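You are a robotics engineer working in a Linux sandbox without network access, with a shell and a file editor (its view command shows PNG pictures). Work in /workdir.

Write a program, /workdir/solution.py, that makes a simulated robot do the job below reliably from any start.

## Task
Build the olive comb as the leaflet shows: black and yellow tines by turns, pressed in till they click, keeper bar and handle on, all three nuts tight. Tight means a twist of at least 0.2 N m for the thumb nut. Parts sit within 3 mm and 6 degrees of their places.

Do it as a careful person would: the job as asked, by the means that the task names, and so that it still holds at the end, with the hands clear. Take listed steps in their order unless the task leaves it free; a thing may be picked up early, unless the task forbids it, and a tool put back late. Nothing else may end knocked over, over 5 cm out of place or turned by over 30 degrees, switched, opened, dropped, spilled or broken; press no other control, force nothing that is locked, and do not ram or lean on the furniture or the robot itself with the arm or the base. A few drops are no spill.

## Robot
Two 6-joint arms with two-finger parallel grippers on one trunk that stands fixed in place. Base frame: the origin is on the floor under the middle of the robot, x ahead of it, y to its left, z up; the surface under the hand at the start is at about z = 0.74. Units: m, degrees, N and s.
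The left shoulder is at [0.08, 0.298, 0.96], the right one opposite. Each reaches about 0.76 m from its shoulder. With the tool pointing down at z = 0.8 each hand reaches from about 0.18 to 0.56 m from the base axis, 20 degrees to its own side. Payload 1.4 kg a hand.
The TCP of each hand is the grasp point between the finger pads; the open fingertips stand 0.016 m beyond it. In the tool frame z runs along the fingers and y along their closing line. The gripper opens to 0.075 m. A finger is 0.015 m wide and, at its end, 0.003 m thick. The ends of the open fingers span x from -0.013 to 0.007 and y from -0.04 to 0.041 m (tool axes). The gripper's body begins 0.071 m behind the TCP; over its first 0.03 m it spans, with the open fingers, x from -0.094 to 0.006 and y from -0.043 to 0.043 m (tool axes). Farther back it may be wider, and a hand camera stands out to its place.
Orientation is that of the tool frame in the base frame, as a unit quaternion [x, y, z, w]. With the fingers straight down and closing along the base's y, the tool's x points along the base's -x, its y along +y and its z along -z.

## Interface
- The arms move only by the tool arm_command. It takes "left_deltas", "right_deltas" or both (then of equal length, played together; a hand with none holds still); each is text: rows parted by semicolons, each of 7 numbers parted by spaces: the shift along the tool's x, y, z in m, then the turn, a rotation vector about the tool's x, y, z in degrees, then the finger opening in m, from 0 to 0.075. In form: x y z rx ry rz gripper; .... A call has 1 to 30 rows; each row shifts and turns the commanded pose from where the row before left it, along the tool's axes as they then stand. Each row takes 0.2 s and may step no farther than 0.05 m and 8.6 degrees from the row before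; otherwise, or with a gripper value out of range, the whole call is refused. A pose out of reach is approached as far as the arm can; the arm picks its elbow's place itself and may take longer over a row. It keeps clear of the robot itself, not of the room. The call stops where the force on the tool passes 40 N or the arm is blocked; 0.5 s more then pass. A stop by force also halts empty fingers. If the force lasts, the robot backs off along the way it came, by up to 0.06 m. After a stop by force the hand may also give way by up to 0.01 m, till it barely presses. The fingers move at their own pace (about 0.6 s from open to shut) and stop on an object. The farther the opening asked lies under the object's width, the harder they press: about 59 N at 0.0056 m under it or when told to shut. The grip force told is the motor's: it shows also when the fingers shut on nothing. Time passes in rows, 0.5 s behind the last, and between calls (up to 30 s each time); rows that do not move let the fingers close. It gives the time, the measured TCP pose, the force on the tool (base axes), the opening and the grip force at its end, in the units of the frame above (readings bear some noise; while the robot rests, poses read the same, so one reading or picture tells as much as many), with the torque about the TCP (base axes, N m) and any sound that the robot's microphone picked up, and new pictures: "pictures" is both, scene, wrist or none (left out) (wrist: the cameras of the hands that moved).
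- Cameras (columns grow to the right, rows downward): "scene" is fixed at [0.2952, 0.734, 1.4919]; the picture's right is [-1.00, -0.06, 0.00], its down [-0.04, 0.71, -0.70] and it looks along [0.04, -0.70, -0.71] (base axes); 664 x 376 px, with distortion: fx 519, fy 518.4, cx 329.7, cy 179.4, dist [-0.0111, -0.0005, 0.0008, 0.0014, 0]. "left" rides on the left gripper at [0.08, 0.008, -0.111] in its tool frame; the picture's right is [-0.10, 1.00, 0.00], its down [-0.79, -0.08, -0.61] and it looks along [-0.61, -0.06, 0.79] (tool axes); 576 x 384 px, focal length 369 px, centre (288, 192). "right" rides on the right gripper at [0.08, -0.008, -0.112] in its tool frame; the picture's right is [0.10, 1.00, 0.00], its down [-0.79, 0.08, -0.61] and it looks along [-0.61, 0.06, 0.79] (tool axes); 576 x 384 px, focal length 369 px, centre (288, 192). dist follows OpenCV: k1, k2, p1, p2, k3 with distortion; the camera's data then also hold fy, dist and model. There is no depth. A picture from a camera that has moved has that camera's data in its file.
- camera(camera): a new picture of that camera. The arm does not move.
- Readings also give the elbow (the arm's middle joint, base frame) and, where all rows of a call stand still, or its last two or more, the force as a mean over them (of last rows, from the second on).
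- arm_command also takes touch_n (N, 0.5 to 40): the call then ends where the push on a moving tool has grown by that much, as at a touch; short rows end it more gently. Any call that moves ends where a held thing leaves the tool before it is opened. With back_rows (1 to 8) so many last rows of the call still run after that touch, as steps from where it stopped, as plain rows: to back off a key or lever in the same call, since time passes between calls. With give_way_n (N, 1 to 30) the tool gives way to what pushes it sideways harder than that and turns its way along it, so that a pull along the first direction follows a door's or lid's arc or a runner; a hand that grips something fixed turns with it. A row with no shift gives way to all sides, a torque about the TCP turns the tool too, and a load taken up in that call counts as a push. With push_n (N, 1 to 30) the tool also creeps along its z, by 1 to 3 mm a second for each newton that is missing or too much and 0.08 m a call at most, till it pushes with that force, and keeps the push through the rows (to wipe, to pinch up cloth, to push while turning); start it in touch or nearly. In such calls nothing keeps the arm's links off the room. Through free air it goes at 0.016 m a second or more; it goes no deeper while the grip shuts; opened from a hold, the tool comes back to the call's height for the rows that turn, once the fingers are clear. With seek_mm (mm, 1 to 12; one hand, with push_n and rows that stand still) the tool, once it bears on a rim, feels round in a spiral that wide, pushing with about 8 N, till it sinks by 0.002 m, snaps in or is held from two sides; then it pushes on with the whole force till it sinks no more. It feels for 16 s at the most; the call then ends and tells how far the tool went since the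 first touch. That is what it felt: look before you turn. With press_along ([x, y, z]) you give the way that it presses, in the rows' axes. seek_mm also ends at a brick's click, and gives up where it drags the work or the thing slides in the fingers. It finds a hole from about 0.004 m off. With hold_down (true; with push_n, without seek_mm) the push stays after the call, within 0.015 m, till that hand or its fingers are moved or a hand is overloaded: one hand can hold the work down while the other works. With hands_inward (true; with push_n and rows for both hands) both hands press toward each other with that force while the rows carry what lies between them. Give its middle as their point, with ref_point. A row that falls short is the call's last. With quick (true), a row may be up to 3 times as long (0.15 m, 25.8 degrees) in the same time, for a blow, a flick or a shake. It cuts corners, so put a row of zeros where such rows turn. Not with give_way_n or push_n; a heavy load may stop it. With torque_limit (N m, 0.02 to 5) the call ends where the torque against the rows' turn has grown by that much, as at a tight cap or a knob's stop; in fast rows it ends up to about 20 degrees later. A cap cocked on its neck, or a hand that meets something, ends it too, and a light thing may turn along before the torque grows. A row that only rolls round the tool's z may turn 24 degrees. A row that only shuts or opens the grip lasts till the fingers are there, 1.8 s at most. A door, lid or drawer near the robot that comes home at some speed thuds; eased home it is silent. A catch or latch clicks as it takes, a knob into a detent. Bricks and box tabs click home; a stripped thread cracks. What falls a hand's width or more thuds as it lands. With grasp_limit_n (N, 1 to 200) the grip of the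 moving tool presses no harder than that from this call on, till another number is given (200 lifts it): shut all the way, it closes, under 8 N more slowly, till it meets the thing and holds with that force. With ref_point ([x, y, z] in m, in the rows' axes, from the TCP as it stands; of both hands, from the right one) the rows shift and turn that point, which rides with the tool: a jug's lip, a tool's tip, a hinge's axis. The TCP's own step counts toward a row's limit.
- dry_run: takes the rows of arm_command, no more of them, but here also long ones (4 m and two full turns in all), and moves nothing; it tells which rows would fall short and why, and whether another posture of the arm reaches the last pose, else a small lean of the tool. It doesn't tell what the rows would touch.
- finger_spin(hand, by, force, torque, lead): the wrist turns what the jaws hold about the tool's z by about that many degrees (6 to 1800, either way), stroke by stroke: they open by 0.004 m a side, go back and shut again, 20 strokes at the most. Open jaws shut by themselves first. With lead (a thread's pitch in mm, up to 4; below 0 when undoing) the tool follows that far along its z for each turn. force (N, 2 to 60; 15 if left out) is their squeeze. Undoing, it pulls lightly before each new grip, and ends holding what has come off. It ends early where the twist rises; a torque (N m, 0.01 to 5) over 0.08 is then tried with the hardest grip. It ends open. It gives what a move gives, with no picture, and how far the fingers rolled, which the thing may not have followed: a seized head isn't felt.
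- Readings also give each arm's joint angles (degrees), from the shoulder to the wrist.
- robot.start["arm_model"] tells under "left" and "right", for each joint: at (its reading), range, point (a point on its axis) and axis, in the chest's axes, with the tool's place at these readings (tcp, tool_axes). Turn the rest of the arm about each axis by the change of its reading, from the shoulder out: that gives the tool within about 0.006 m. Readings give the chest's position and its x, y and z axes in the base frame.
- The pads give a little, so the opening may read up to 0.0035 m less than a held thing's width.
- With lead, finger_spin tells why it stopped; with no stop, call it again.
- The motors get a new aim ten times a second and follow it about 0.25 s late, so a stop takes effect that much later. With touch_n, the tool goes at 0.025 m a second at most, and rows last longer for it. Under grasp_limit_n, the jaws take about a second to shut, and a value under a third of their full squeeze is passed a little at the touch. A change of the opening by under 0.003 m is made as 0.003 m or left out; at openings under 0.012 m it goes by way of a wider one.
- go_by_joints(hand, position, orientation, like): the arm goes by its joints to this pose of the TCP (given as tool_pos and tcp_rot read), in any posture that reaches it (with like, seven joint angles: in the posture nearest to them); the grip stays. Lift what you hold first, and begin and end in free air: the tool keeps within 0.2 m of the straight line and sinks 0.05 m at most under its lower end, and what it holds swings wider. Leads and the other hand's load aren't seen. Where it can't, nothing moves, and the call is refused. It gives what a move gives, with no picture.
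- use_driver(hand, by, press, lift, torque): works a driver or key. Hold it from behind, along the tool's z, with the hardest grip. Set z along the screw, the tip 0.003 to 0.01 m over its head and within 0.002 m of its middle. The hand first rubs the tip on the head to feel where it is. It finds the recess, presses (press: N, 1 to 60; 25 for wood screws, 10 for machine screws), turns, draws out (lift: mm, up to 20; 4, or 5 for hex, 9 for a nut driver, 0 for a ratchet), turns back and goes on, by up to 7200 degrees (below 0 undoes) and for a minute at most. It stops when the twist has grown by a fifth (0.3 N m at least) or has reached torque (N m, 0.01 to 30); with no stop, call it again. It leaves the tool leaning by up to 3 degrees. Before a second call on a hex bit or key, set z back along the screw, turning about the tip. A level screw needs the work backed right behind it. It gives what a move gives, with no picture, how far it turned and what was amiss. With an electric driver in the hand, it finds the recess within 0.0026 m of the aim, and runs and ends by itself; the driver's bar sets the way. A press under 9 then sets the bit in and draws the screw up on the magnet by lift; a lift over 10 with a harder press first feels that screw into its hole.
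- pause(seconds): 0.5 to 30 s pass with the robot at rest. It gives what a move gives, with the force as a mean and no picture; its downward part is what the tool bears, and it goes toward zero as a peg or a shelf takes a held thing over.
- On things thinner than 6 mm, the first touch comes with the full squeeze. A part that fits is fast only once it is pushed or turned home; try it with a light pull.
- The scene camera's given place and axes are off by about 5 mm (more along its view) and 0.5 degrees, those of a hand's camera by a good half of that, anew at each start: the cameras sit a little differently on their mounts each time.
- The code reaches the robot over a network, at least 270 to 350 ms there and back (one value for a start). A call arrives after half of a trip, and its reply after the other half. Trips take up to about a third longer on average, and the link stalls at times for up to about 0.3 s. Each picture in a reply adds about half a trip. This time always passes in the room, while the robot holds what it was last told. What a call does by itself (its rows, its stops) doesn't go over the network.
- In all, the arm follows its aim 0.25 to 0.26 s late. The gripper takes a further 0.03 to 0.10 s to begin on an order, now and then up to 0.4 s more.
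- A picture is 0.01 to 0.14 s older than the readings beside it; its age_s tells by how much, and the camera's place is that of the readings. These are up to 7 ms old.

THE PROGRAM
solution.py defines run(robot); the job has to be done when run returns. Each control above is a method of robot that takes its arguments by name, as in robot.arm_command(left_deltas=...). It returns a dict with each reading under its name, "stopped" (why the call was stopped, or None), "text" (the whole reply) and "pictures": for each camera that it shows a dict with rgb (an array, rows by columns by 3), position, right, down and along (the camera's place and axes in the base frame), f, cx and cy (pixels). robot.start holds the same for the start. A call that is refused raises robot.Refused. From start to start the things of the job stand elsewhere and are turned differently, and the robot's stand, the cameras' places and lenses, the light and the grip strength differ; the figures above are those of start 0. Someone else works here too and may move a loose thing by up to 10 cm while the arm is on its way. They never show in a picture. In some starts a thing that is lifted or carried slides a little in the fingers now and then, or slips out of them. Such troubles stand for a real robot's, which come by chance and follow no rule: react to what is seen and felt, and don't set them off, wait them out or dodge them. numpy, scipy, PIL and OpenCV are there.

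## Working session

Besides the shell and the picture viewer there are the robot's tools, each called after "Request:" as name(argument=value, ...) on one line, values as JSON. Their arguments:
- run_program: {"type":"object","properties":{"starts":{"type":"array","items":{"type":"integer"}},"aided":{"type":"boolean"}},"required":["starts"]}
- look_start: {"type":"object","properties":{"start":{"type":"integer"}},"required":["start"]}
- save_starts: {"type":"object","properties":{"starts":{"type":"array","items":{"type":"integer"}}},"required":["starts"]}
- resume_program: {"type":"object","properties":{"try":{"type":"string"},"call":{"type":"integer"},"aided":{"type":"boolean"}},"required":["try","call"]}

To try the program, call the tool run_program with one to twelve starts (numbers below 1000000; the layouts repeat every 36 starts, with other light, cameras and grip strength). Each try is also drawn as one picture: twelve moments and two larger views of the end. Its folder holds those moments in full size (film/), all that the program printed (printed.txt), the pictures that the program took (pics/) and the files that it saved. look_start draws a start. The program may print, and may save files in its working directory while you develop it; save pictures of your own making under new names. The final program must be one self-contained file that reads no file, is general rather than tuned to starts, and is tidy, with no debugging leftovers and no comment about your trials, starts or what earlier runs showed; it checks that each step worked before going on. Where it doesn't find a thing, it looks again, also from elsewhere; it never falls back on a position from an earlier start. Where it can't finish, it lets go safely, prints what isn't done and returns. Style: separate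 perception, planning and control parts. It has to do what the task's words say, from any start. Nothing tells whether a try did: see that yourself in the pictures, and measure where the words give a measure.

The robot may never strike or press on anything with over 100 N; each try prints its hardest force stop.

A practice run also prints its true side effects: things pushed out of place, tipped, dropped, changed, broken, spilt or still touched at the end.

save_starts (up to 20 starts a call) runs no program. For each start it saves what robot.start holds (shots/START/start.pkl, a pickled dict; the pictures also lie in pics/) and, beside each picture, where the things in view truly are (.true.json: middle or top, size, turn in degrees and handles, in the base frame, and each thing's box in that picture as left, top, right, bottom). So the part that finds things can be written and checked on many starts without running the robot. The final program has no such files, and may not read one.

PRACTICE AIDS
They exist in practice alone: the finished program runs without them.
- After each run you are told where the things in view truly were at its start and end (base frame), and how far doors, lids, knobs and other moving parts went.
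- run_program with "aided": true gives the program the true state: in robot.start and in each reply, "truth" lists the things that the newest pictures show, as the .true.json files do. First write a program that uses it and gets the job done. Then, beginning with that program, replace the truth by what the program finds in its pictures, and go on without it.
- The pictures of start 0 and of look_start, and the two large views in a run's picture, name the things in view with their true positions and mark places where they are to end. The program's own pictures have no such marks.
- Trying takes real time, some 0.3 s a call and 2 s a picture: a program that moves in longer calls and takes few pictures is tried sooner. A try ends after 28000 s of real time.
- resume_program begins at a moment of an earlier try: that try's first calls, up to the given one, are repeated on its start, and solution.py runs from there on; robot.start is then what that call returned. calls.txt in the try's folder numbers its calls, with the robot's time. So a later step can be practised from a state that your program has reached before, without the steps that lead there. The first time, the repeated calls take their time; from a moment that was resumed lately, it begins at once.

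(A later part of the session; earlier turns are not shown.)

```bash
cd /workdir && ls && ls runs | tail -5 && wc -l src/*.py && cat build.py
```

```text
build.py
dev
k0.py
mont.py
pics
runs
shots
solution.py
src
src_v0
src_v1
src_v2
src_v3
src_v4
src_v5_holdpart
start0
tab.py
v
034_start60
034_start67
034_start90
035_start67
036_start67
   208 src/a_geometry.py
   297 src/b_shapes.py
   672 src/c_perception.py
   158 src/d_planning.py
   432 src/e_grips.py
   194 src/f_control.py
   554 src/g_job.py
  2515 total
# build.py [final | devmain [run snaplabel]]
import glob,sys,pickle,zlib,base64
s=''.join(open(f).read() for f in sorted(glob.glob('/workdir/src/*.py'))).rstrip()+'\n'
open('/workdir/dev/sol.py','w').write(s)
if len(sys.argv)>1:
    if sys.argv[1]!='final':
        snap=label=None;n=0
        if len(sys.argv)>2:
            label=sys.argv[3];n,b=pickle.load(open(glob.glob(f'/workdir/runs/{sys.argv[2]}/snaps.pkl')[0],'rb'))[label];snap=base64.b64encode(b).decode();print('resume at call',n)
        s+=open('/workdir/dev/rec.py').read()+open(f'/workdir/dev/{sys.argv[1]}.py').read()+f'\nSNAP_LABEL={label!r}\nSNAP={snap!r}\nSNAP_BASE={n}\n'
    compile(s,'s','exec')
    open('/workdir/solution.py','w').write(s)
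```

```bash
cd /workdir && cat src/g_job.py
```

```text
# =============================================================================================
# Job: looking for things
# =============================================================================================

SEARCH_SPOTS = np.array(level([(0.3, -0.28), (0.5, -0.45), (0.5, -0.12), (0.3, 0.28), (0.5, 0.4),
                               (0.5, 0.12), (0.3, 0), (0.68, -0.25), (0.3, -0.55)], TABLE_Z))
BACK_OF_TABLE = np.array(level([(0.8, -0.15), (0.8, 0.2)], TABLE_Z + 0.1))


class Lookout:
    """Moves the cameras to find things."""

    def __init__(self, world, arms):
        self.world, self.arms = world, arms

    def survey(self, start):
        """Find all things, and what the cameras and the arms' readings are off by."""
        world, arms = self.world, self.arms
        world.start_over()
        for side in SIDES:
            over_table = shift(0.35, ARM_BASE[side][1, 3], 0.97) @ leaning(0, 0)
            arms.travel(side, over_table, alone=False)
            world.mount[side] = fit_mount(side, [(arms.view(side), world.gap[side])])
            arms.park(side)
        for name in ("head", "bar", "handle", "rack", *NUTS):
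            world.put(name, np.eye(4))
        for colour, slots in RACK_SLOTS.items():
            for tine, slot in zip((t for t in TINES if TINES[t] == colour), slots):
                world.put(tine, slot, spread(0.2, 0.1, 0.5, 0), "rack")
        scenes = [arms.view("scene"), arms.view("scene", start)]
        world.put("head", [*candidates(world, scenes, "head", WORK_AREA), on_table(0.4, 0, 0)][0])
        find_leaflet(world, scenes)
        self.find("head", scenes, "right")
        self.calibrate("right", "head", (50, -50))
        right = self.overviews(SEARCH_SPOTS[:3])
        for name in (*NUTS, "handle", "bar"):
            self.find(name, scenes[:1] + right, "right")
        left = self.overviews(SEARCH_SPOTS[3:5])
        self.find("rack", scenes[:1] + left, "left")
        self.calibrate("left", "rack", (50, -50))
        self.link_arms()
        if not find_leaflet(world, scenes):
            find_leaflet(world, self.overviews(BACK_OF_TABLE))
        find_table(world, scenes[:1] + right + left)

    def overviews(self, spots):
        return list(filter(None, [self.view_of(spot, 0.42) for spot in spots]))

    def calibrate(self, side, name, rolls):
        """Look at a thing from several sides, which shows what the arm's readings are off by."""
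        for roll in rolls:
            self.spot(side, name, self.world.pose(name), 0.3, roll * DEG)

    def link_arms(self):
        """Let the arms look at the head by turns, which ties together what the two of them see."""
        world, head = self.world, self.world.pose("head")
        view = self.view_of(head[:3, 3], 0.3, "left")
        if not (view and recognise(world, view, "head", head, unmoved=True)):
            raise Lost("head")
        self.calibrate("left", "head", [-50])
        view = self.view_of(head[:3, 3], 0.3, "right")
        if not (view and track(world, view, "head")):
            raise Lost("head")

    def view_of(self, point, distance, side=None, roll=0.0):
        """A view of a point from a hand's camera, or None."""
        side = side or next(filter(self.world.held, SIDES), nearer_side(point))
        tool = viewpoint(self.world, side, point, distance, roll)
        if tool is None:
            return None
        self.arms.travel(side, tool)
        return self.arms.view(side)

    def spot(self, side, name, middle, distance, roll=0.0):
        """A view towards a pose in which a thing was made out, or None."""
        world, view = self.world, self.view_of(middle[:3, 3], distance, side, roll)
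        if view and (track(world, view, name) or recognise(world, view, name, world.pose(name))):
            return view
        return None

    def searching_views(self, first):
        yield first
        for side in itertools.filterfalse(self.world.held, SIDES):
            self.arms.park(side)
        yield [self.arms.view("scene")]
        for spot in SEARCH_SPOTS:
            yield [self.view_of(spot, 0.4, roll=25 * DEG)]

    def find(self, name, first, side=None):
        """Search for a thing in some first views and then all over, and make sure from near."""
        for views in self.searching_views(first):
            for place in candidates(self.world, filter(None, views), name, WORK_AREA)[:2]:
                near = self.view_of(place[:3, 3], 0.32, side)
                if near and recognise(self.world, near, name, place):
                    return
        raise Lost(name)

    def find_again(self, name, side=None):
        world, before = self.world, self.world.pose(name)
        view = self.view_of(before[:3, 3], 0.36, side)
        if not (view and (recognise(world, view, name, before) or track(world, view, name))):
            self.find(name, [view], side)

    def review(self, side, point):
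        """Make sure that no loose part has been moved from round about a point."""
        view = self.view_of(point, 0.33, side)
        for name in self.world.loose_parts() if view else ():
            if track(self.world, view, name) is False:
                raise Lost(name)

    def glance(self, side, name):
        """Look at a thing, and at what the hand holds, from where the hand is.

        Tells whether the thing showed well.
        """
        view = self.arms.view(side)
        if self.world.held(side):
            track(self.world, view, self.world.held(side))
        before = self.world.pose(name)
        seen = track(self.world, view, name)
        if not seen and stretch(self.world.joints[side]) > 0.1:
            seen = recognise(self.world, view, name, before, unmoved=True) or seen
        if seen is False or displacement(name, before, self.world.pose(name)) > 14 * MM:
            raise Lost(name)
        return seen

    def make_sure(self, side, name):
        """Glance at a thing; if that leaves doubt, look at it from a better place."""
        before = self.world.pose(name)
        if not self.glance(side, name):
            self.find_again(name, side)
            if displacement(name, before, self.world.pose(name)) > 14 * MM:
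                raise Lost(name)

    def sits(self, side, step):
        """Whether a part shows on its seat."""
        for roll in (0, 50 * DEG, -50 * DEG):
            view = self.spot(side, "head", self.world.pose(step.name), 0.24, roll)
            height = view and height_over_seat(self.world, view, step.name, step.seat)
            if height is not None and height < 3 * MM:
                return True
        return False


# =============================================================================================
# Job: handling things
# =============================================================================================

CARRY_Z = TABLE_Z + 15 * MM
POISED_Z = TABLE_Z + 36 * MM     # open fingers are just above the things that lie on the table
HOVER = 5 * MM
FEELING = [shift(radius * MM * np.cos(2.4 * i), radius * MM * np.sin(2.4 * i))
           for i, radius in enumerate([0, 0, 0, *np.linspace(0.8, 2.6, 9)])]
STIRRING = [shift(radius * MM * np.cos(4.5 * radius), radius * MM * np.sin(4.5 * radius))
            for radius in 4 * np.sqrt(np.linspace(0, 1, 30))]
LIGHT_PUSH = 4


class Hands:
    """Takes things, one at a time, and puts them where they should go."""

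    def __init__(self, world, arms, lookout):
        self.world, self.arms, self.lookout = world, arms, lookout
        self.side, self.grip, self.origin = "left", None, None
        self.intent = np.eye(4)     # the tool pose that the last move was for

    @property
    def load(self):
        return self.world.held(self.side)

    @property
    def leading_point(self):
        """The point of the load that has to find its seat, in the tool's frame."""
        return (self.world.place[self.load] @ shift(y=HANDLE_HOLE * (self.load == "handle")))[:3, 3]

    def reach_for(self, side, name, hold, opening, back, alone=True):
        """Bring the open fingers round a thing, guided by the hand's camera."""
        world, arms, base = self.world, self.arms, self.world.parent[name] or name

        def tool():
            return world.pose(name) @ hold

        self.intent = tool()
        least = TABLE_Z if length(arms.miss(side, world.pose(name))) < 50 * MM else TRAVEL_Z
        arms.travel(side, stand_off(world, side, tool(), back), least, alone)
        self.lookout.make_sure(side, base)
        self.side, arms.opening[side] = side, opening
        if base == name:
            arms.travel(side, raised(world, side, tool(), POISED_Z), TABLE_Z, alone)
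            self.lookout.glance(side, name)
            arms.settle(side, raised(world, side, tool(), POISED_Z), 3 * MM)
        arms.travel(side, tool(), TABLE_Z, alone)
        if base not in ("head", *NUTS):     # these show badly from so near
            self.lookout.glance(side, base)
        if length(arms.miss(side, tool()) * [1, 1, 0.7]) > 7 * MM:
            raise Lost(base)
        arms.settle(side, tool(), 1.2 * MM)

    def take(self, name, choice):
        """Grip a thing as planned."""
        world, arms, grips = self.world, self.arms, GRIPS[name]
        side, grip, turned = SIDES[choice[0]], choice[1], grips.turns[choice[2]]
        hold, width, base = grips.tools[grip, 0], grips.widths[grip], world.parent[name] or name
        self.reach_for(side, name, turned @ hold, width + TAKING, 70 * MM)
        arms.set_fingers(side, 0)
        world.jostle(base, TOUCHED)
        if abs(world.gap[side] - width + MM) > 3 * MM:
            arms.set_fingers(side, width + TAKING)
            raise Lost(base)
        self.grip, self.origin = grip, (world.parent[name], world.place[name])
        world.put(name, world.pose(name) @ turned)
        world.clasp(name, side, hold, GRIPPED)

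    def best_turn(self, place, rise):
        """Of the turns that leave the load alike, the one that suits the hand at a place."""
        costs = costs_at(self.world, self.load, place, LEAVING, rise)
        choice = cheapest(costs[SIDES.index(self.side), self.grip])
        if not choice:
            raise Trouble(f"the place of the {self.load} is out of reach")
        return GRIPS[self.load].turns[choice]

    def set_down(self, place):
        """Lay the load on the table."""
        tool = place @ self.best_turn(place, 0.0) @ inverse(self.world.place[self.load])
        self.arms.travel(self.side, shift(z=HOVER) @ tool, CARRY_Z)
        self.arms.glide(self.side, shift(z=-MM) @ tool, 6 * MM, free=False)
        self.let_go(None, place)

    def insert(self, base, seat, rise, enough):
        """Let the load down onto its seat on another thing, feeling round till it sinks enough."""
        world, arms, side, name = self.world, self.arms, self.side, self.load
        seat = seat @ self.best_turn(world.pose(base) @ seat, rise)

        def tool(height):
            return shift(z=height) @ world.pose(base) @ seat @ inverse(world.place[name])

        def sink(aside):
            """Lower the load till it meets something; returns how far above its seat that is."""
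            for height in [*np.arange(rise - 10 * MM, 8 * MM, -22 * MM), -MM]:
                if arms.miss(side, tool(0))[2] > height:
                    arms.glide(side, aside @ tool(height), 6 * MM, free=False)
                if arms.miss(side, tool(0))[2] > height + 5 * MM:
                    break
            return arms.miss(side, tool(0))[2]

        self.intent = tool(0)
        for count, aside in enumerate(FEELING):
            if count % 4 == 0:
                offsets = (25 * MM, 45 * MM) if name == "bar" else (55 * MM, 0)
                arms.travel(side, stand_off(world, side, tool(rise + HOVER), *offsets), CARRY_Z)
                self.lookout.make_sure(side, base)
                arms.travel(side, tool(rise + HOVER), CARRY_Z)
                arms.settle(side, tool(rise + HOVER), 2 * MM, self.leading_point)
            self.lookout.glance(side, base)
            arms.settle(side, aside @ tool(rise + HOVER), 0.8 * MM, self.leading_point)
            above = sink(aside)
            if above > enough and name == "handle":
                arms.bear_down(side, STIRRING @ tool(above), world.pose(side)[:3, 3], LIGHT_PUSH)
                world.jostle(base, 2 * TOUCHED)
                above = sink(aside)
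            if above < enough:
                return
            world.jostle(base, TOUCHED / 2)
            arms.glide(side, aside @ tool(rise + HOVER))
        raise Trouble(f"the {name} does not go onto its seat")

    def let_go(self, base, place):
        """Open the fingers, and note where the load now is."""
        world, name = self.world, self.load
        world.put(name, place, SEATED if base else np.zeros(6), base)
        world.jostle(base or name, TOUCHED if base else NUDGED)
        self.arms.set_fingers(self.side, GRIPS[name].widths[self.grip] + LEAVING)

    def put_back(self):
        base, place = self.origin
        if base:
            self.insert(base, place, TINE_PEG, 5 * MM)
            self.let_go(base, place)
        else:
            self.set_down(place)

    def move(self, name, place):
        """Take a thing to another place on the table."""
        choice = plan_grip(self.world, name, place)
        if not choice:
            raise Trouble(f"the {name} cannot be moved")
        self.lookout.review(SIDES[choice[0]], place[:3, 3])
        self.take(name, choice)
        self.set_down(place)
        self.lookout.find_again(name, self.side)

    def slide(self, name, side, hold, opening, way):
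        """Touch a thing, and take it along the table."""
        world, arms = self.world, self.arms
        self.reach_for(side, name, shift(z=HOVER) @ hold, opening, 50 * MM)
        start = world.pose(name)
        tools = between(start, way @ start, np.linspace(-0.35, 1.2, 20).clip(0, 1)) @ hold
        push = LIGHT_PUSH * (name in NUTS) * ramp(np.arange(len(tools)), -1, 2)
        arms.glide(side, tools[0], free=False)
        arms.bear_down(side, tools, start[:3, 3], push)
        arms.glide(side, shift(z=HOVER) @ tools[-1])
        world.place[name] = way @ start
        world.jostle(name, NUDGED)
        self.lookout.find_again(name, side)

    def bring_within_reach(self, name):
        """If no hand can grip a loose part well, slide it, or take away what lies before it."""
        for reserve in (AMPLE, SCANT, SCANT, SCANT):
            if can_take(self.world, name, reserve):
                break
            if sliding := plan_slide(self.world, name, reserve):
                self.slide(name, *sliding)
            elif reserve == SCANT and (clearing := plan_clearing(self.world, name)):
                self.move(*clearing)


# =============================================================================================
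# Job: turning a nut
# =============================================================================================

THREAD = 6.5 * MM       # a nut rests on its stud this far above its seat, till it is turned
SNUG = 0.15             # N m by which the twist grows when a nut has come down
TIGHT = 0.32            # N m as they are read, which is with the wrist's friction
WRINGS = 4              # at first much of the twist can be mere rubbing, so one is not enough
WRING = 30 * DEG
HOLD_DOWN = 8           # N with which the fingertips keep the clamped part down


class NutRunner:
    """Runs a nut down its stud, stroke by stroke, and tightens it."""

    def __init__(self, hands, step):
        self.world, self.arms, self.hands, self.step = hands.world, hands.arms, hands, step
        self.side = self.hold = self.span = None
        self.twists = []        # what the nut has borne since it became snug

    @property
    def nut(self):
        return self.world.pose(self.step.name)

    @property
    def height(self):
        return self.world.place[self.step.name][2, 3] - self.step.seat[2, 3]

    def tools(self, angles):
        return np.array([self.nut @ turn(z=-angle) @ self.hold for angle in angles])

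    def bear(self, angles, forces, **options):
        return self.arms.bear_down(self.side, self.tools(angles), self.nut[:3, 3], forces, **options)

    def aim(self):
        """Put one hand's open fingers astride an end of the comb, and the other's round the nut."""
        world, hands, name = self.world, self.hands, self.step.name
        plan = plan_stroke(world, self.step)
        if not plan:
            raise Trouble(f"the {name} cannot be turned where it is")
        self.side, self.hold, self.span, post = plan

        def off_post():
            return length(self.arms.miss(OTHER[self.side], world.pose("head") @ post))

        if off_post() > 12 * MM:
            hands.reach_for(OTHER[self.side], "head", post, GRIPS["end"].widths[0], 70 * MM)
        hands.reach_for(self.side, name, self.hold, NUT_WIDTH + LEAVING, 55 * MM, alone=False)
        if off_post() > 18 * MM:
            raise Lost("head")

    def grip(self, squeeze):
        self.arms.set_fingers(self.side, 0, squeeze)
        if abs(self.world.gap[self.side] - NUT_WIDTH + MM) > 3 * MM:
            self.arms.set_fingers(self.side, NUT_WIDTH + LEAVING)
            raise Lost("head")

    def angle(self):
        return -yaw_of(inverse(self.nut) @ self.world.pose(self.side) @ inverse(self.hold))

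    def release(self, drift, start=0.0):
        """Let go of the nut, and note how far it has gone down and the head may have turned."""
        world, name = self.world, self.step.name
        sunk = min(PITCH * (self.angle() - start) / (2 * np.pi), self.height)
        self.arms.set_fingers(self.side, NUT_WIDTH + LEAVING)
        world.place[name] = shift(z=-sunk) @ world.place[name]
        world.loosen_about("head", self.nut, spread(1.5, 0, 0, drift))

    def stroke(self):
        """Grip the nut, turn it and let it go. Tells whether it became snug."""
        self.grip(FULL_GRIP if self.height < 1.4 * PITCH else 15)
        free = self.bear(np.arange(self.span, DEG, -15 * DEG)[::-1], 0, torque_limit=SNUG)
        snug = "torque" in (self.arms.reply["stopped"] or "")
        self.release(0.6 if free else 3)
        if not free and not snug:
            raise Trouble(f"the {self.side} arm was stopped as it turned the {self.step.name}")
        return snug

    def run_down(self):
        turned = 0.0
        for strokes in itertools.count():
            if strokes % 4 == 0:
                self.aim()
            else:
                self.roll(self.span, 0)
            if self.stroke():
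                return
            turned += self.span
            if turned / (2 * np.pi) > 1.6 * THREAD / PITCH:
                raise Trouble(f"the {self.step.name} does not take the thread")

    def roll(self, start, end):
        """Turn the open fingers round the nut."""
        angles = np.linspace(start, end, round(abs(end - start) / (15 * DEG)) + 1)[1:]
        if len(angles):
            path = self.world.joints_for(self.side, self.tools(angles))[0]
            self.arms.follow(self.side, path, quick=True)

    def wring(self):
        """Turn the snug nut on with the hardest grip. Returns the twist that it bears.

        The fingertips press the clamped part down, so that the nut does not rub on it.
        """
        self.aim()
        start = max(np.arange(0, self.span - WRING + DEG, 15 * DEG),
                    key=lambda angle: abs((turn(z=-angle - 5 * DEG) @ self.hold)[0, 1]))
        self.roll(0, start)
        self.arms.set_fingers(self.side, NUT_WIDTH + 2 * MM)
        self.hold = shift(z=-4 * MM) @ self.hold
        self.bear([start] * 4, HOLD_DOWN * ramp(np.arange(4), -1, 2))
        self.grip(FULL_GRIP)
        self.bear(start + WRING * ramp(np.arange(9), -1, 5), HOLD_DOWN)
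        twist = self.arms.twist(self.side, self.nut[:3, 3])
        self.bear([self.angle() - 4 * DEG] * 3, np.linspace(HOLD_DOWN, 0, 3))
        self.release(4, start)
        return twist

    def tighten(self):
        for _ in range(2 * WRINGS + 1):
            if len(self.twists) >= WRINGS and self.twists[-1] >= TIGHT:
                return
            if not self.twists:
                self.run_down()
            twist = self.wring()
            self.twists = [*self.twists, twist] if twist > SNUG else []
        raise Trouble(f"the {self.step.name} does not get tight")


# =============================================================================================
# Job: the steps
# =============================================================================================

SURVEYS, TRIES = 3, 12


class Job:
    def __init__(self, robot):
        self.start = robot.start
        self.world = World(robot.start["pictures"]["scene"])
        self.arms = Arms(robot, self.world)
        self.lookout = Lookout(self.world, self.arms)
        self.hands = Hands(self.world, self.arms, self.lookout)
        self.steps, self.runners = None, {}
        self.arranged = 0       # the number of next steps for which the things are well placed

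    def build(self):
        self.look_round()
        while self.steps:
            self.persist(self.steps[0])
            self.steps.pop(0)

    def look_round(self):
        for _ in range(SURVEYS):
            try:
                self.lookout.survey(self.start)
                self.steps = leaflet_steps(self.world)
                return
            except Trouble as new:
                trouble = new
        raise trouble

    def persist(self, step):
        """Do a step; after trouble, set right what can be set right and go on with it."""
        trouble = None
        for _ in range(TRIES):
            try:
                if isinstance(trouble, Lost):
                    self.lookout.find_again(trouble.name)
                elif trouble and self.hands.load:
                    with contextlib.suppress(Trouble):
                        self.hands.put_back()
                return self.do(step)
            except Trouble as new:
                trouble, self.arranged = new, 0
                self.world.mishaps.append(self.hands.intent)
        raise trouble

    def arrange(self):
        for name in self.world.loose_parts():
            self.hands.bring_within_reach(name)
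        moves, served = plan_arrangement(self.world, self.steps)
        for name, place in moves:
            self.hands.move(name, place)
        self.arranged = served

    def do(self, step):
        if self.arranged <= 0 and not self.hands.load:
            self.arrange()
        if self.world.parent[step.name] != "head":
            self.fit(step)
        if step.name in NUTS:
            self.runners.setdefault(step.name, NutRunner(self.hands, step)).tighten()
            self.arranged = 0       # the head has crept while the nut was turned
        if step.name not in TINES and not self.lookout.sits(self.hands.side, step):
            raise Trouble(f"the {step.name} does not sit on its seat")
        self.arranged -= 1

    def fit(self, step):
        world, arms, hands, name = self.world, self.arms, self.hands, step.name
        if hands.load not in (None, name):
            hands.put_back()
        if not hands.load:
            choice = plan_grip(world, name, world.pose("head") @ step.seat, step.rise)
            if not choice:
                raise Trouble(f"the {name} or its seat is out of reach")
            hands.take(name, choice)
        clicks = arms.clicks
        hands.insert("head", step.seat, step.rise, step.enough)
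        for force in (22, 29, 36) if name in TINES else ():
            if arms.clicks == clicks:
                arms.press(hands.side, world.pose(name)[:3, 3], force)
        if name in TINES and arms.clicks == clicks:
            raise Trouble(f"the {name} does not click")
        hands.let_go("head", shift(z=THREAD * (name in NUTS)) @ step.seat)

    def withdraw(self):
        """Let go of what is still held, and take the hands clear."""
        with contextlib.suppress(Trouble):
            if self.hands.load:
                self.hands.put_back()
        for side in SIDES:
            with contextlib.suppress(Trouble):
                if self.world.held(side):
                    self.arms.touch_down(side)
                    self.hands.let_go(None, self.world.pose(self.hands.load))
                self.arms.park(side)


def run(robot):
    job = Job(robot)
    try:
        job.build()
    except (Trouble, robot.Refused) as trouble:
        undone = ", ".join(step.name for step in job.steps) if job.steps else "the whole comb"
        print(f"Stopped because {trouble}. Not done: {undone}.")
    job.withdraw()
```

```bash
cd /workdir && cat src/d_planning.py src/f_control.py
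```

```text
# =============================================================================================
# Planning: reach, room and paths
# =============================================================================================

OPEN = 75 * MM
TRAVEL_Z = TABLE_Z + 130 * MM   # only the leaflet stands higher
LIFT = 20 * MM                  # a way between things begins and ends straight up by this much
PLINTH = np.array([0.182, 0.43, 0.867])     # the upper front corners of what the arms stand on
BULK = np.array([[-17, 0, -9], [-38, 0, -73], [80, 0, -115]]) * MM      # fingers, body, camera
OFF_PLINTH = np.array([44, 73, 23]) * MM
OFF_SHOULDER = np.array([150, 150, 110]) * MM
SCANT, AMPLE = 4 * MM, 26 * MM  # reserves of reach; a stretched arm strays from its readings
DETOURS = np.array(sorted(grid(range(-120, 121, 3), range(-30, 31, 2)),
                          key=lambda detour: np.hypot(detour[0], 8 * detour[1]))) * [MM, DEG]


def bearing(side, point):
    """The heading from an arm's base to a point."""
    return np.arctan2(point[1] - ARM_BASE[side][1, 3], point[0] - ARM_BASE[side][0, 3])


def nearer_side(point):
    return min(SIDES, key=lambda side: length(point[:2] - ARM_BASE[side][:2, 3]))


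def body_room(side, joints):
    """How much nearer to the robot's own body the hand may come in these postures."""
    spots = apply(ARM_BASE[side] @ link_frames(joints)[-1], BULK)
    return np.minimum(length((abs(spots) - PLINTH).clip(0)) - OFF_PLINTH,
                      length(spots[..., :2] - ARM_BASE[side][:2, 3]) - OFF_SHOULDER).min(-1)


def effort(world, side, tools, reserve):
    """How awkward tool poses are for an arm; infinite within a reserve of its limits."""
    joints, spare = map(np.array, world.joints_for(side, tools))
    near = (spare > 0) & (tools[..., 0, 3] < 0.42)
    spare[near] = np.minimum(spare[near], 2 * body_room(side, joints[near]))
    to_stops = np.minimum(joints - JOINT_LOW, JOINT_HIGH - joints).min(-1)
    possible = (spare > reserve) & (to_stops / DEG > np.minimum(reserve / MM, 6))
    cost = (5 * ramp(spare, 45 * MM, 0)**2 + 0.3 * (joints[..., 4] / (30 * DEG))**2
            + 0.2 * (joints[..., 5] / (60 * DEG))**2)
    for mishap in world.mishaps:
        cost = cost + 3 * np.exp(-(((tools - mishap) * [1.5, 1.5, 1.5, 25])**2).sum((-1, -2)))
    return np.where(possible, cost, np.inf)


def in_reach(world, side, tools, reserve):
    return np.isfinite(effort(world, side, tools, reserve))


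def obstacles(world, without=()):
    """Points on all the things but these."""
    return np.vstack([apply(world.pose(name), SHAPES[name].cloud) for name in world.things()
                      if name not in without] + [np.zeros((1, 3))])


def room(shape, frame, points, enough=15 * MM):
    """How far a shape at this pose keeps from these points, up to what is enough."""
    local = apply(inverse(frame), points)
    near = (local > shape.corners.min(0) - enough) & (local < shape.corners.max(0) + enough)
    return shape.distance(local[near.all(1)]).min(initial=enough)


def is_clear(world, side, tools, margin=12 * MM):
    """Whether a hand and its load keep away from all other things at all these tool poses."""
    bodies = [(world.shape(name), world.relative(name, side)) for name in world.family(side)]
    points = obstacles(world, world.family(side))
    return all(room(shape, tool @ place, points, margin) >= margin
               for tool in tools for shape, place in bodies)


def raised(world, side, tool, height):
    """The tool pose lifted till hand and load are above a height, and drawn in or tilted by as
    little as brings it within reach."""
    bulk = np.vstack([apply(world.relative(name, side), world.shape(name).corners)
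                      for name in world.family(side)])
    height = max(height, apply(tool, bulk)[:, 2].min())
    inward = unit((ARM_BASE[side] - tool)[:3, 3] * [1, 1, 0])
    for drawn, tilt in (DETOURS[:1].T, DETOURS.T):
        tools = np.tile(tool, (len(drawn), 1, 1))
        tilts = Rotation.from_rotvec(np.outer(tilt, np.cross(inward, [0, 0, 1])))
        tools[:, :3, :3] = tilts.as_matrix() @ tool[:3, :3]
        tools[:, :3, 3] += np.outer(drawn, inward)
        tools[:, 2, 3] = height - (tools[:, 2, :3] @ bulk.T).min(1)
        possible = in_reach(world, side, tools, 0.8 * SCANT)
        if possible.any():
            break
    return tools[possible.argmax()]


def straight_path(world, side, start, goal):
    """The joint readings along a straight way, without those at its start."""
    way = max(length(goal[:3, 3] - start[:3, 3]),
              0.15 * length(rotation_vector(inverse(start) @ goal)))
    shares = np.linspace(0, 1, int(way / (4 * MM)) + 2)[1:]
    return world.joints_for(side, between(start, goal, shares))[0]


def travel_path(world, side, goal, least):
    """The joint readings along three legs: up, across at the lowest clear height, and down."""
    def climb(tool, height):
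        top = raised(world, side, tool, height)[2, 3] - tool[2, 3]
        top = max(top, 0 if is_clear(world, side, [tool]) else LIFT)
        return [raised(world, side, shift(z=z) @ tool, 0) for z in np.linspace(0, top, 8)]

    for height in np.arange(least, TRAVEL_Z + 70 * MM, 20 * MM):
        up, down = climb(world.pose(side), height), climb(goal, height)[::-1]
        ends = world.joints_for(side, np.array([up[-1], down[0]]))[0]
        count = int(abs(ends[1] - ends[0]).max() / (3 * DEG)) + 3
        across = [raised(world, side, world.arm_frames(side, joints)[-1], height)
                  for joints in np.linspace(*ends, count)]
        if is_clear(world, side, across, np.interp(count, [5, 12], [12 * MM, 24 * MM])):
            break
    return [world.joints_for(side, np.array(leg))[0].clip(JOINT_LOW, JOINT_HIGH)
            for leg in (up[1:], across, [*down[:-1], goal])]


def paced(path, stride):
    """Postures along a path, at most a stride of the tool apart, easing in and out."""
    tools = np.array([link_frames(joints)[-1] for joints in path])
    steps = inverse(tools[:-1]) @ tools[1:]
    passed = np.r_[0, np.cumsum(np.maximum(length(steps[:, :3, 3]),
                                           0.3 * length(rotation_vector(steps))) + 1e-9)]
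    for count in itertools.count(1):
        rank = np.arange(count)
        strides = stride * np.minimum(1, np.minimum(0.3 * (rank + 1), 0.1 * (count - rank)**1.5))
        if strides.sum() >= passed[-1]:
            marks = np.cumsum(strides) * passed[-1] / strides.sum()
            return np.transpose([np.interp(marks, passed, column) for column in path.T])


def viewpoint(world, side, point, distance, roll=0.0):
    """A tool pose from which the hand's camera sees a point past the fingers, or None."""
    for farther, lean in itertools.product((0, 0.05, 0.1, 0.16, 0.24), (0, 12, -12, 24, 36, -24)):
        sight = CAMERA_MOUNT[side] @ shift(*(unit(np.array([0, -0.3, 1])) * (distance + farther)))
        tool = (shift(*point) @ leaning(bearing(side, point) + roll, lean * DEG)
                @ shift(*-sight[:3, 3]))
        if (tool[2, 3] > TRAVEL_Z + 20 * MM and in_reach(world, side, tool, 36 * MM)
                and is_clear(world, side, [tool], 30 * MM)):
            return raised(world, side, tool, TRAVEL_Z)
    return None


def stand_off(world, side, tool, back, aside=0.0):
    """A clear tool pose short of this one, from which the camera sees where the tool will go."""
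    towards_base = np.sign((ARM_BASE[side][:3, 3] - tool[:3, 3]) @ tool[:3, 1])
    for distance in np.arange(back, 0.2, 15 * MM):
        off = raised(world, side, tool @ shift(y=aside * towards_base, z=-distance), 0)
        if is_clear(world, side, [off]):
            break
    return off


def parking(side):
    outward = np.sign(ARM_BASE[side][1, 3])
    return shift(0.2, outward * 0.5, 1.0) @ leaning(outward * 55 * DEG, 0)


# =============================================================================================
# Control
# =============================================================================================

STIFFNESS = np.array([80, 80, 80, 40, 10, 10.0])    # N m per radian that a joint is off its aim
FULL_GRIP = 200


class Lead:
    """Learns how far each joint's aim has to be ahead of the posture that is wanted: by a bias that
    wanders, and by the joint's friction, the way that it last moved."""

    def __init__(self):
        self.way = np.zeros(6)
        self.terms = np.tile([0.0, 1.0], (6, 1))
        self.covariance = np.tile(np.diag([0.5 * DEG, 0.5])**2, (6, 1, 1))

    def factors(self, joints):
        friction = np.array([0.12, 0.05 + 0.035 * abs(sag_loads(joints)[0]), 0.15, 0.1, 0.15, 0.2])
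        return np.c_[np.ones(6), self.way * friction * DEG]

    def aims(self, now, path):
        out = []
        for joints in path:
            moving = abs(joints - now) > 0.04 * DEG
            self.way = np.where(moving, np.sign(joints - now), self.way)
            now = np.where(moving, joints, now)
            out.append(joints + (self.terms * self.factors(joints)).sum(1))
        return out

    def doubt(self, angle):
        self.covariance[:, 0, 0] += angle**2

    def learn(self, wanted, reached):
        factors = self.factors(wanted)
        shared = np.einsum("nij,nj->ni", self.covariance, factors)
        gain = shared / ((shared * factors).sum(1, keepdims=True) + (0.08 * DEG)**2)
        self.covariance -= gain[:, :, None] * shared[:, None]
        self.terms = np.clip(self.terms + gain * np.clip(wanted - reached, -DEG, DEG)[:, None],
                             [-3 * DEG, 0], [3 * DEG, 3])


def rows_through(aims, quick):
    """The shifts and turns that lead from aim to aim, none of them longer than a row may be."""
    rows = []
    for start, end in itertools.pairwise(link_frames(joints)[-1] for joints in aims):
        step = inverse(start) @ end
        size = max(length(step[:3, 3]) / 0.049, length(rotation_vector(step)) / (8.55 * DEG))
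        tools = between(start, end, np.linspace(0, 1, int(size / (3 if quick else 1)) + 2))
        steps = inverse(tools[:-1]) @ tools[1:]
        rows += list(np.c_[steps[:, :3, 3], rotation_vector(steps) / DEG])
    return rows


class Arms:
    """Turns joint paths into rows, and hands the readings on to the world."""

    def __init__(self, robot, world):
        self.robot, self.world = robot, world
        self.reply = None
        self.take_readings(robot.start)
        self.aim = dict(world.joints)
        self.lead = {side: Lead() for side in SIDES}
        self.opening = dict.fromkeys(SIDES, OPEN)
        self.clicks = 0

    def take_readings(self, reply):
        self.reply = reply
        for side in SIDES:
            angles = np.delete(reply[f"{side}_joint angles"], 2)
            coarse = link_frames((angles - READING_ZEROS) * READING_SIGNS[side] * DEG)[-1]
            rotation = Rotation.from_quat(reply[f"{side}_tcp_rot"]).as_matrix() + coarse[:3, :3]
            tool = from_axes(rotation.T, reply[f"{side}_tool_pos"])
            self.world.read_arm(side, solve_joints(inverse(ARM_BASE[side]) @ tool)[0],
                                reply[f"{side}_finger_gap"])

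    def view(self, camera, reply=None):
        view = View(camera, (reply or self.robot.camera(camera=camera))["pictures"][camera])
        if camera in SIDES:
            mount, load = self.world.mount[camera], self.world.held(camera)
            view.hide_fingers(mount, self.world.gap[camera])
            if load:
                view.cover(SHAPES[load], inverse(mount) @ self.world.place[load])
        view.classify(self.world.eye(camera))
        return view

    def play(self, side, aims, **options):
        """Send an arm through these aims. Tells whether nothing stopped it."""
        rows = rows_through([self.aim[side], *aims], options.get("quick"))
        for first in range(0, len(rows), 30):
            text = "; ".join(" ".join(f"{value:.6f}" for value in (*row, self.opening[side]))
                             for row in rows[first:first + 30])
            self.take_readings(self.robot.arm_command(**{f"{side}_deltas": text}, **options))
            self.clicks += any(sound in self.reply["text"] for sound in ("snap", "click"))
            if self.reply["stopped"] or "out of reach" in self.reply["text"]:
                self.aim[side] = self.world.joints[side]
                self.lead[side].terms[:, 0] = 0
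                self.lead[side].doubt(0.5 * DEG)
                self.mind_load(side)
                return False
        self.aim[side] = aims[-1]
        self.mind_load(side)
        return True

    def mind_load(self, side):
        name = self.world.held(side)
        if name and self.world.gap[side] < 0.5 * GRIPS[name].widths.min():
            x, y, _ = self.world.pose(name)[:3, 3]
            self.world.put(name, on_table(x, y, 0) @ LYING[name])
            raise Lost(name)

    def follow(self, side, path, free=True, **options):
        """Play a path. If it ends in free air, learn from the miss."""
        start, lead = self.world.joints[side], self.lead[side]
        lead.doubt((0.06 + 0.4 * length(path[-1] - start)) * DEG)
        arrived = self.play(side, lead.aims(start, path), **options)
        if arrived and free:
            lead.learn(path[-1], self.world.joints[side])
        return arrived

    def check(self, side, goal):
        lowest = apply(goal, self.world.shape(side).corners)[:, 2].min()
        if lowest < TABLE_Z - 6 * MM or not in_reach(self.world, side, goal, 0):
            raise Trouble(f"the {side} arm cannot go where it should")

    def park(self, side):
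        if length(self.world.pose(side)[:3, 3] - parking(side)[:3, 3]) > 60 * MM:
            self.travel(side, parking(side), alone=False)

    def travel(self, side, goal, least=TRAVEL_Z, alone=True):
        """Go over the things to a pose, no lower than a height, with the other arm out of the way."""
        self.check(side, goal)
        if alone:
            self.park(OTHER[side])
        path = [self.world.joints[side]]
        for leg, stride in zip(travel_path(self.world, side, goal, least), (24, 38, 16)):
            if abs(leg[-1] - path[-1]).max() > 0.02 * DEG:
                path += list(paced(np.vstack([path[-1], leg]), stride * MM))
        if not self.follow(side, path[1:] or path):
            raise Trouble(f"the {side} arm was stopped on its way")

    def glide(self, side, goal, stride=8 * MM, **options):
        """Move the tool in a straight line."""
        self.check(side, goal)
        path = straight_path(self.world, side, self.world.pose(side), goal)
        return self.follow(side, paced(np.vstack([self.world.joints[side], path]), stride), **options)

    def miss(self, side, goal, point=np.zeros(3)):
        """How far a point that rides with the tool is from where it would be at a goal."""
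        return (apply(self.world.pose(side), point[None]) - apply(goal, point[None]))[0]

    def settle(self, side, goal, within, point=np.zeros(3)):
        """Bring the tool to a pose, till a point that rides with it is where it should be."""
        for _ in range(5):
            if length(self.miss(side, goal, point) * [1, 1, 0.4]) < within:
                break
            self.glide(side, goal)

    def touch_down(self, side):
        """Let the tool sink till it, or what it holds, meets something."""
        tool = self.world.pose(side)
        self.glide(side, shift(z=TABLE_Z + 22 * MM - tool[2, 3]) @ tool, free=False, touch_n=6)

    def set_fingers(self, side, opening, squeeze=FULL_GRIP):
        self.opening[side] = opening
        self.lead[side].doubt(0.2 * DEG)        # the load may change
        self.play(side, [self.aim[side]] * 2, grasp_limit_n=squeeze)

    def leverage(self, side, joints, point):
        """How far the aim has to be ahead for each newton of a push down at a point."""
        twists, down = joint_twists(self.world.arm_frames(side, joints)), np.array([0, 0, -1.0])
        return twists.T @ np.r_[down, np.cross(point, down)] / STIFFNESS

    def press(self, side, point, force):
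        """Push straight down at a point and ease off again."""
        ahead = force * self.leverage(side, self.world.joints[side], point)
        shares = (0.15, 0.3, 0.45, 0.6, 0.75, 0.9, 1, 1, 1, 0.75, 0.5, 0.25, 0.1, 0)
        self.play(side, [self.aim[side] + share * ahead for share in shares])

    def bear_down(self, side, tools, point, forces, **options):
        """Go through tool poses, and push down at a point with one force, or one for each."""
        path = self.world.joints_for(side, np.array(tools))[0]
        forces = np.broadcast_to(forces, len(path))
        aims = self.lead[side].aims(self.world.joints[side], path)
        return self.play(side, [aim + force * self.leverage(side, joints, point)
                                for aim, joints, force in zip(aims, path, forces)], **options)

    def twist(self, side, point):
        """The torque (N m) that the hand puts on what it holds, clockwise round a point."""
        lever = self.world.pose(side)[:3, 3] - point
        return (self.reply[f"{side}_ft_torque"]
                + np.cross(lever, self.reply[f"{side}_contact_force"]))[2]
```

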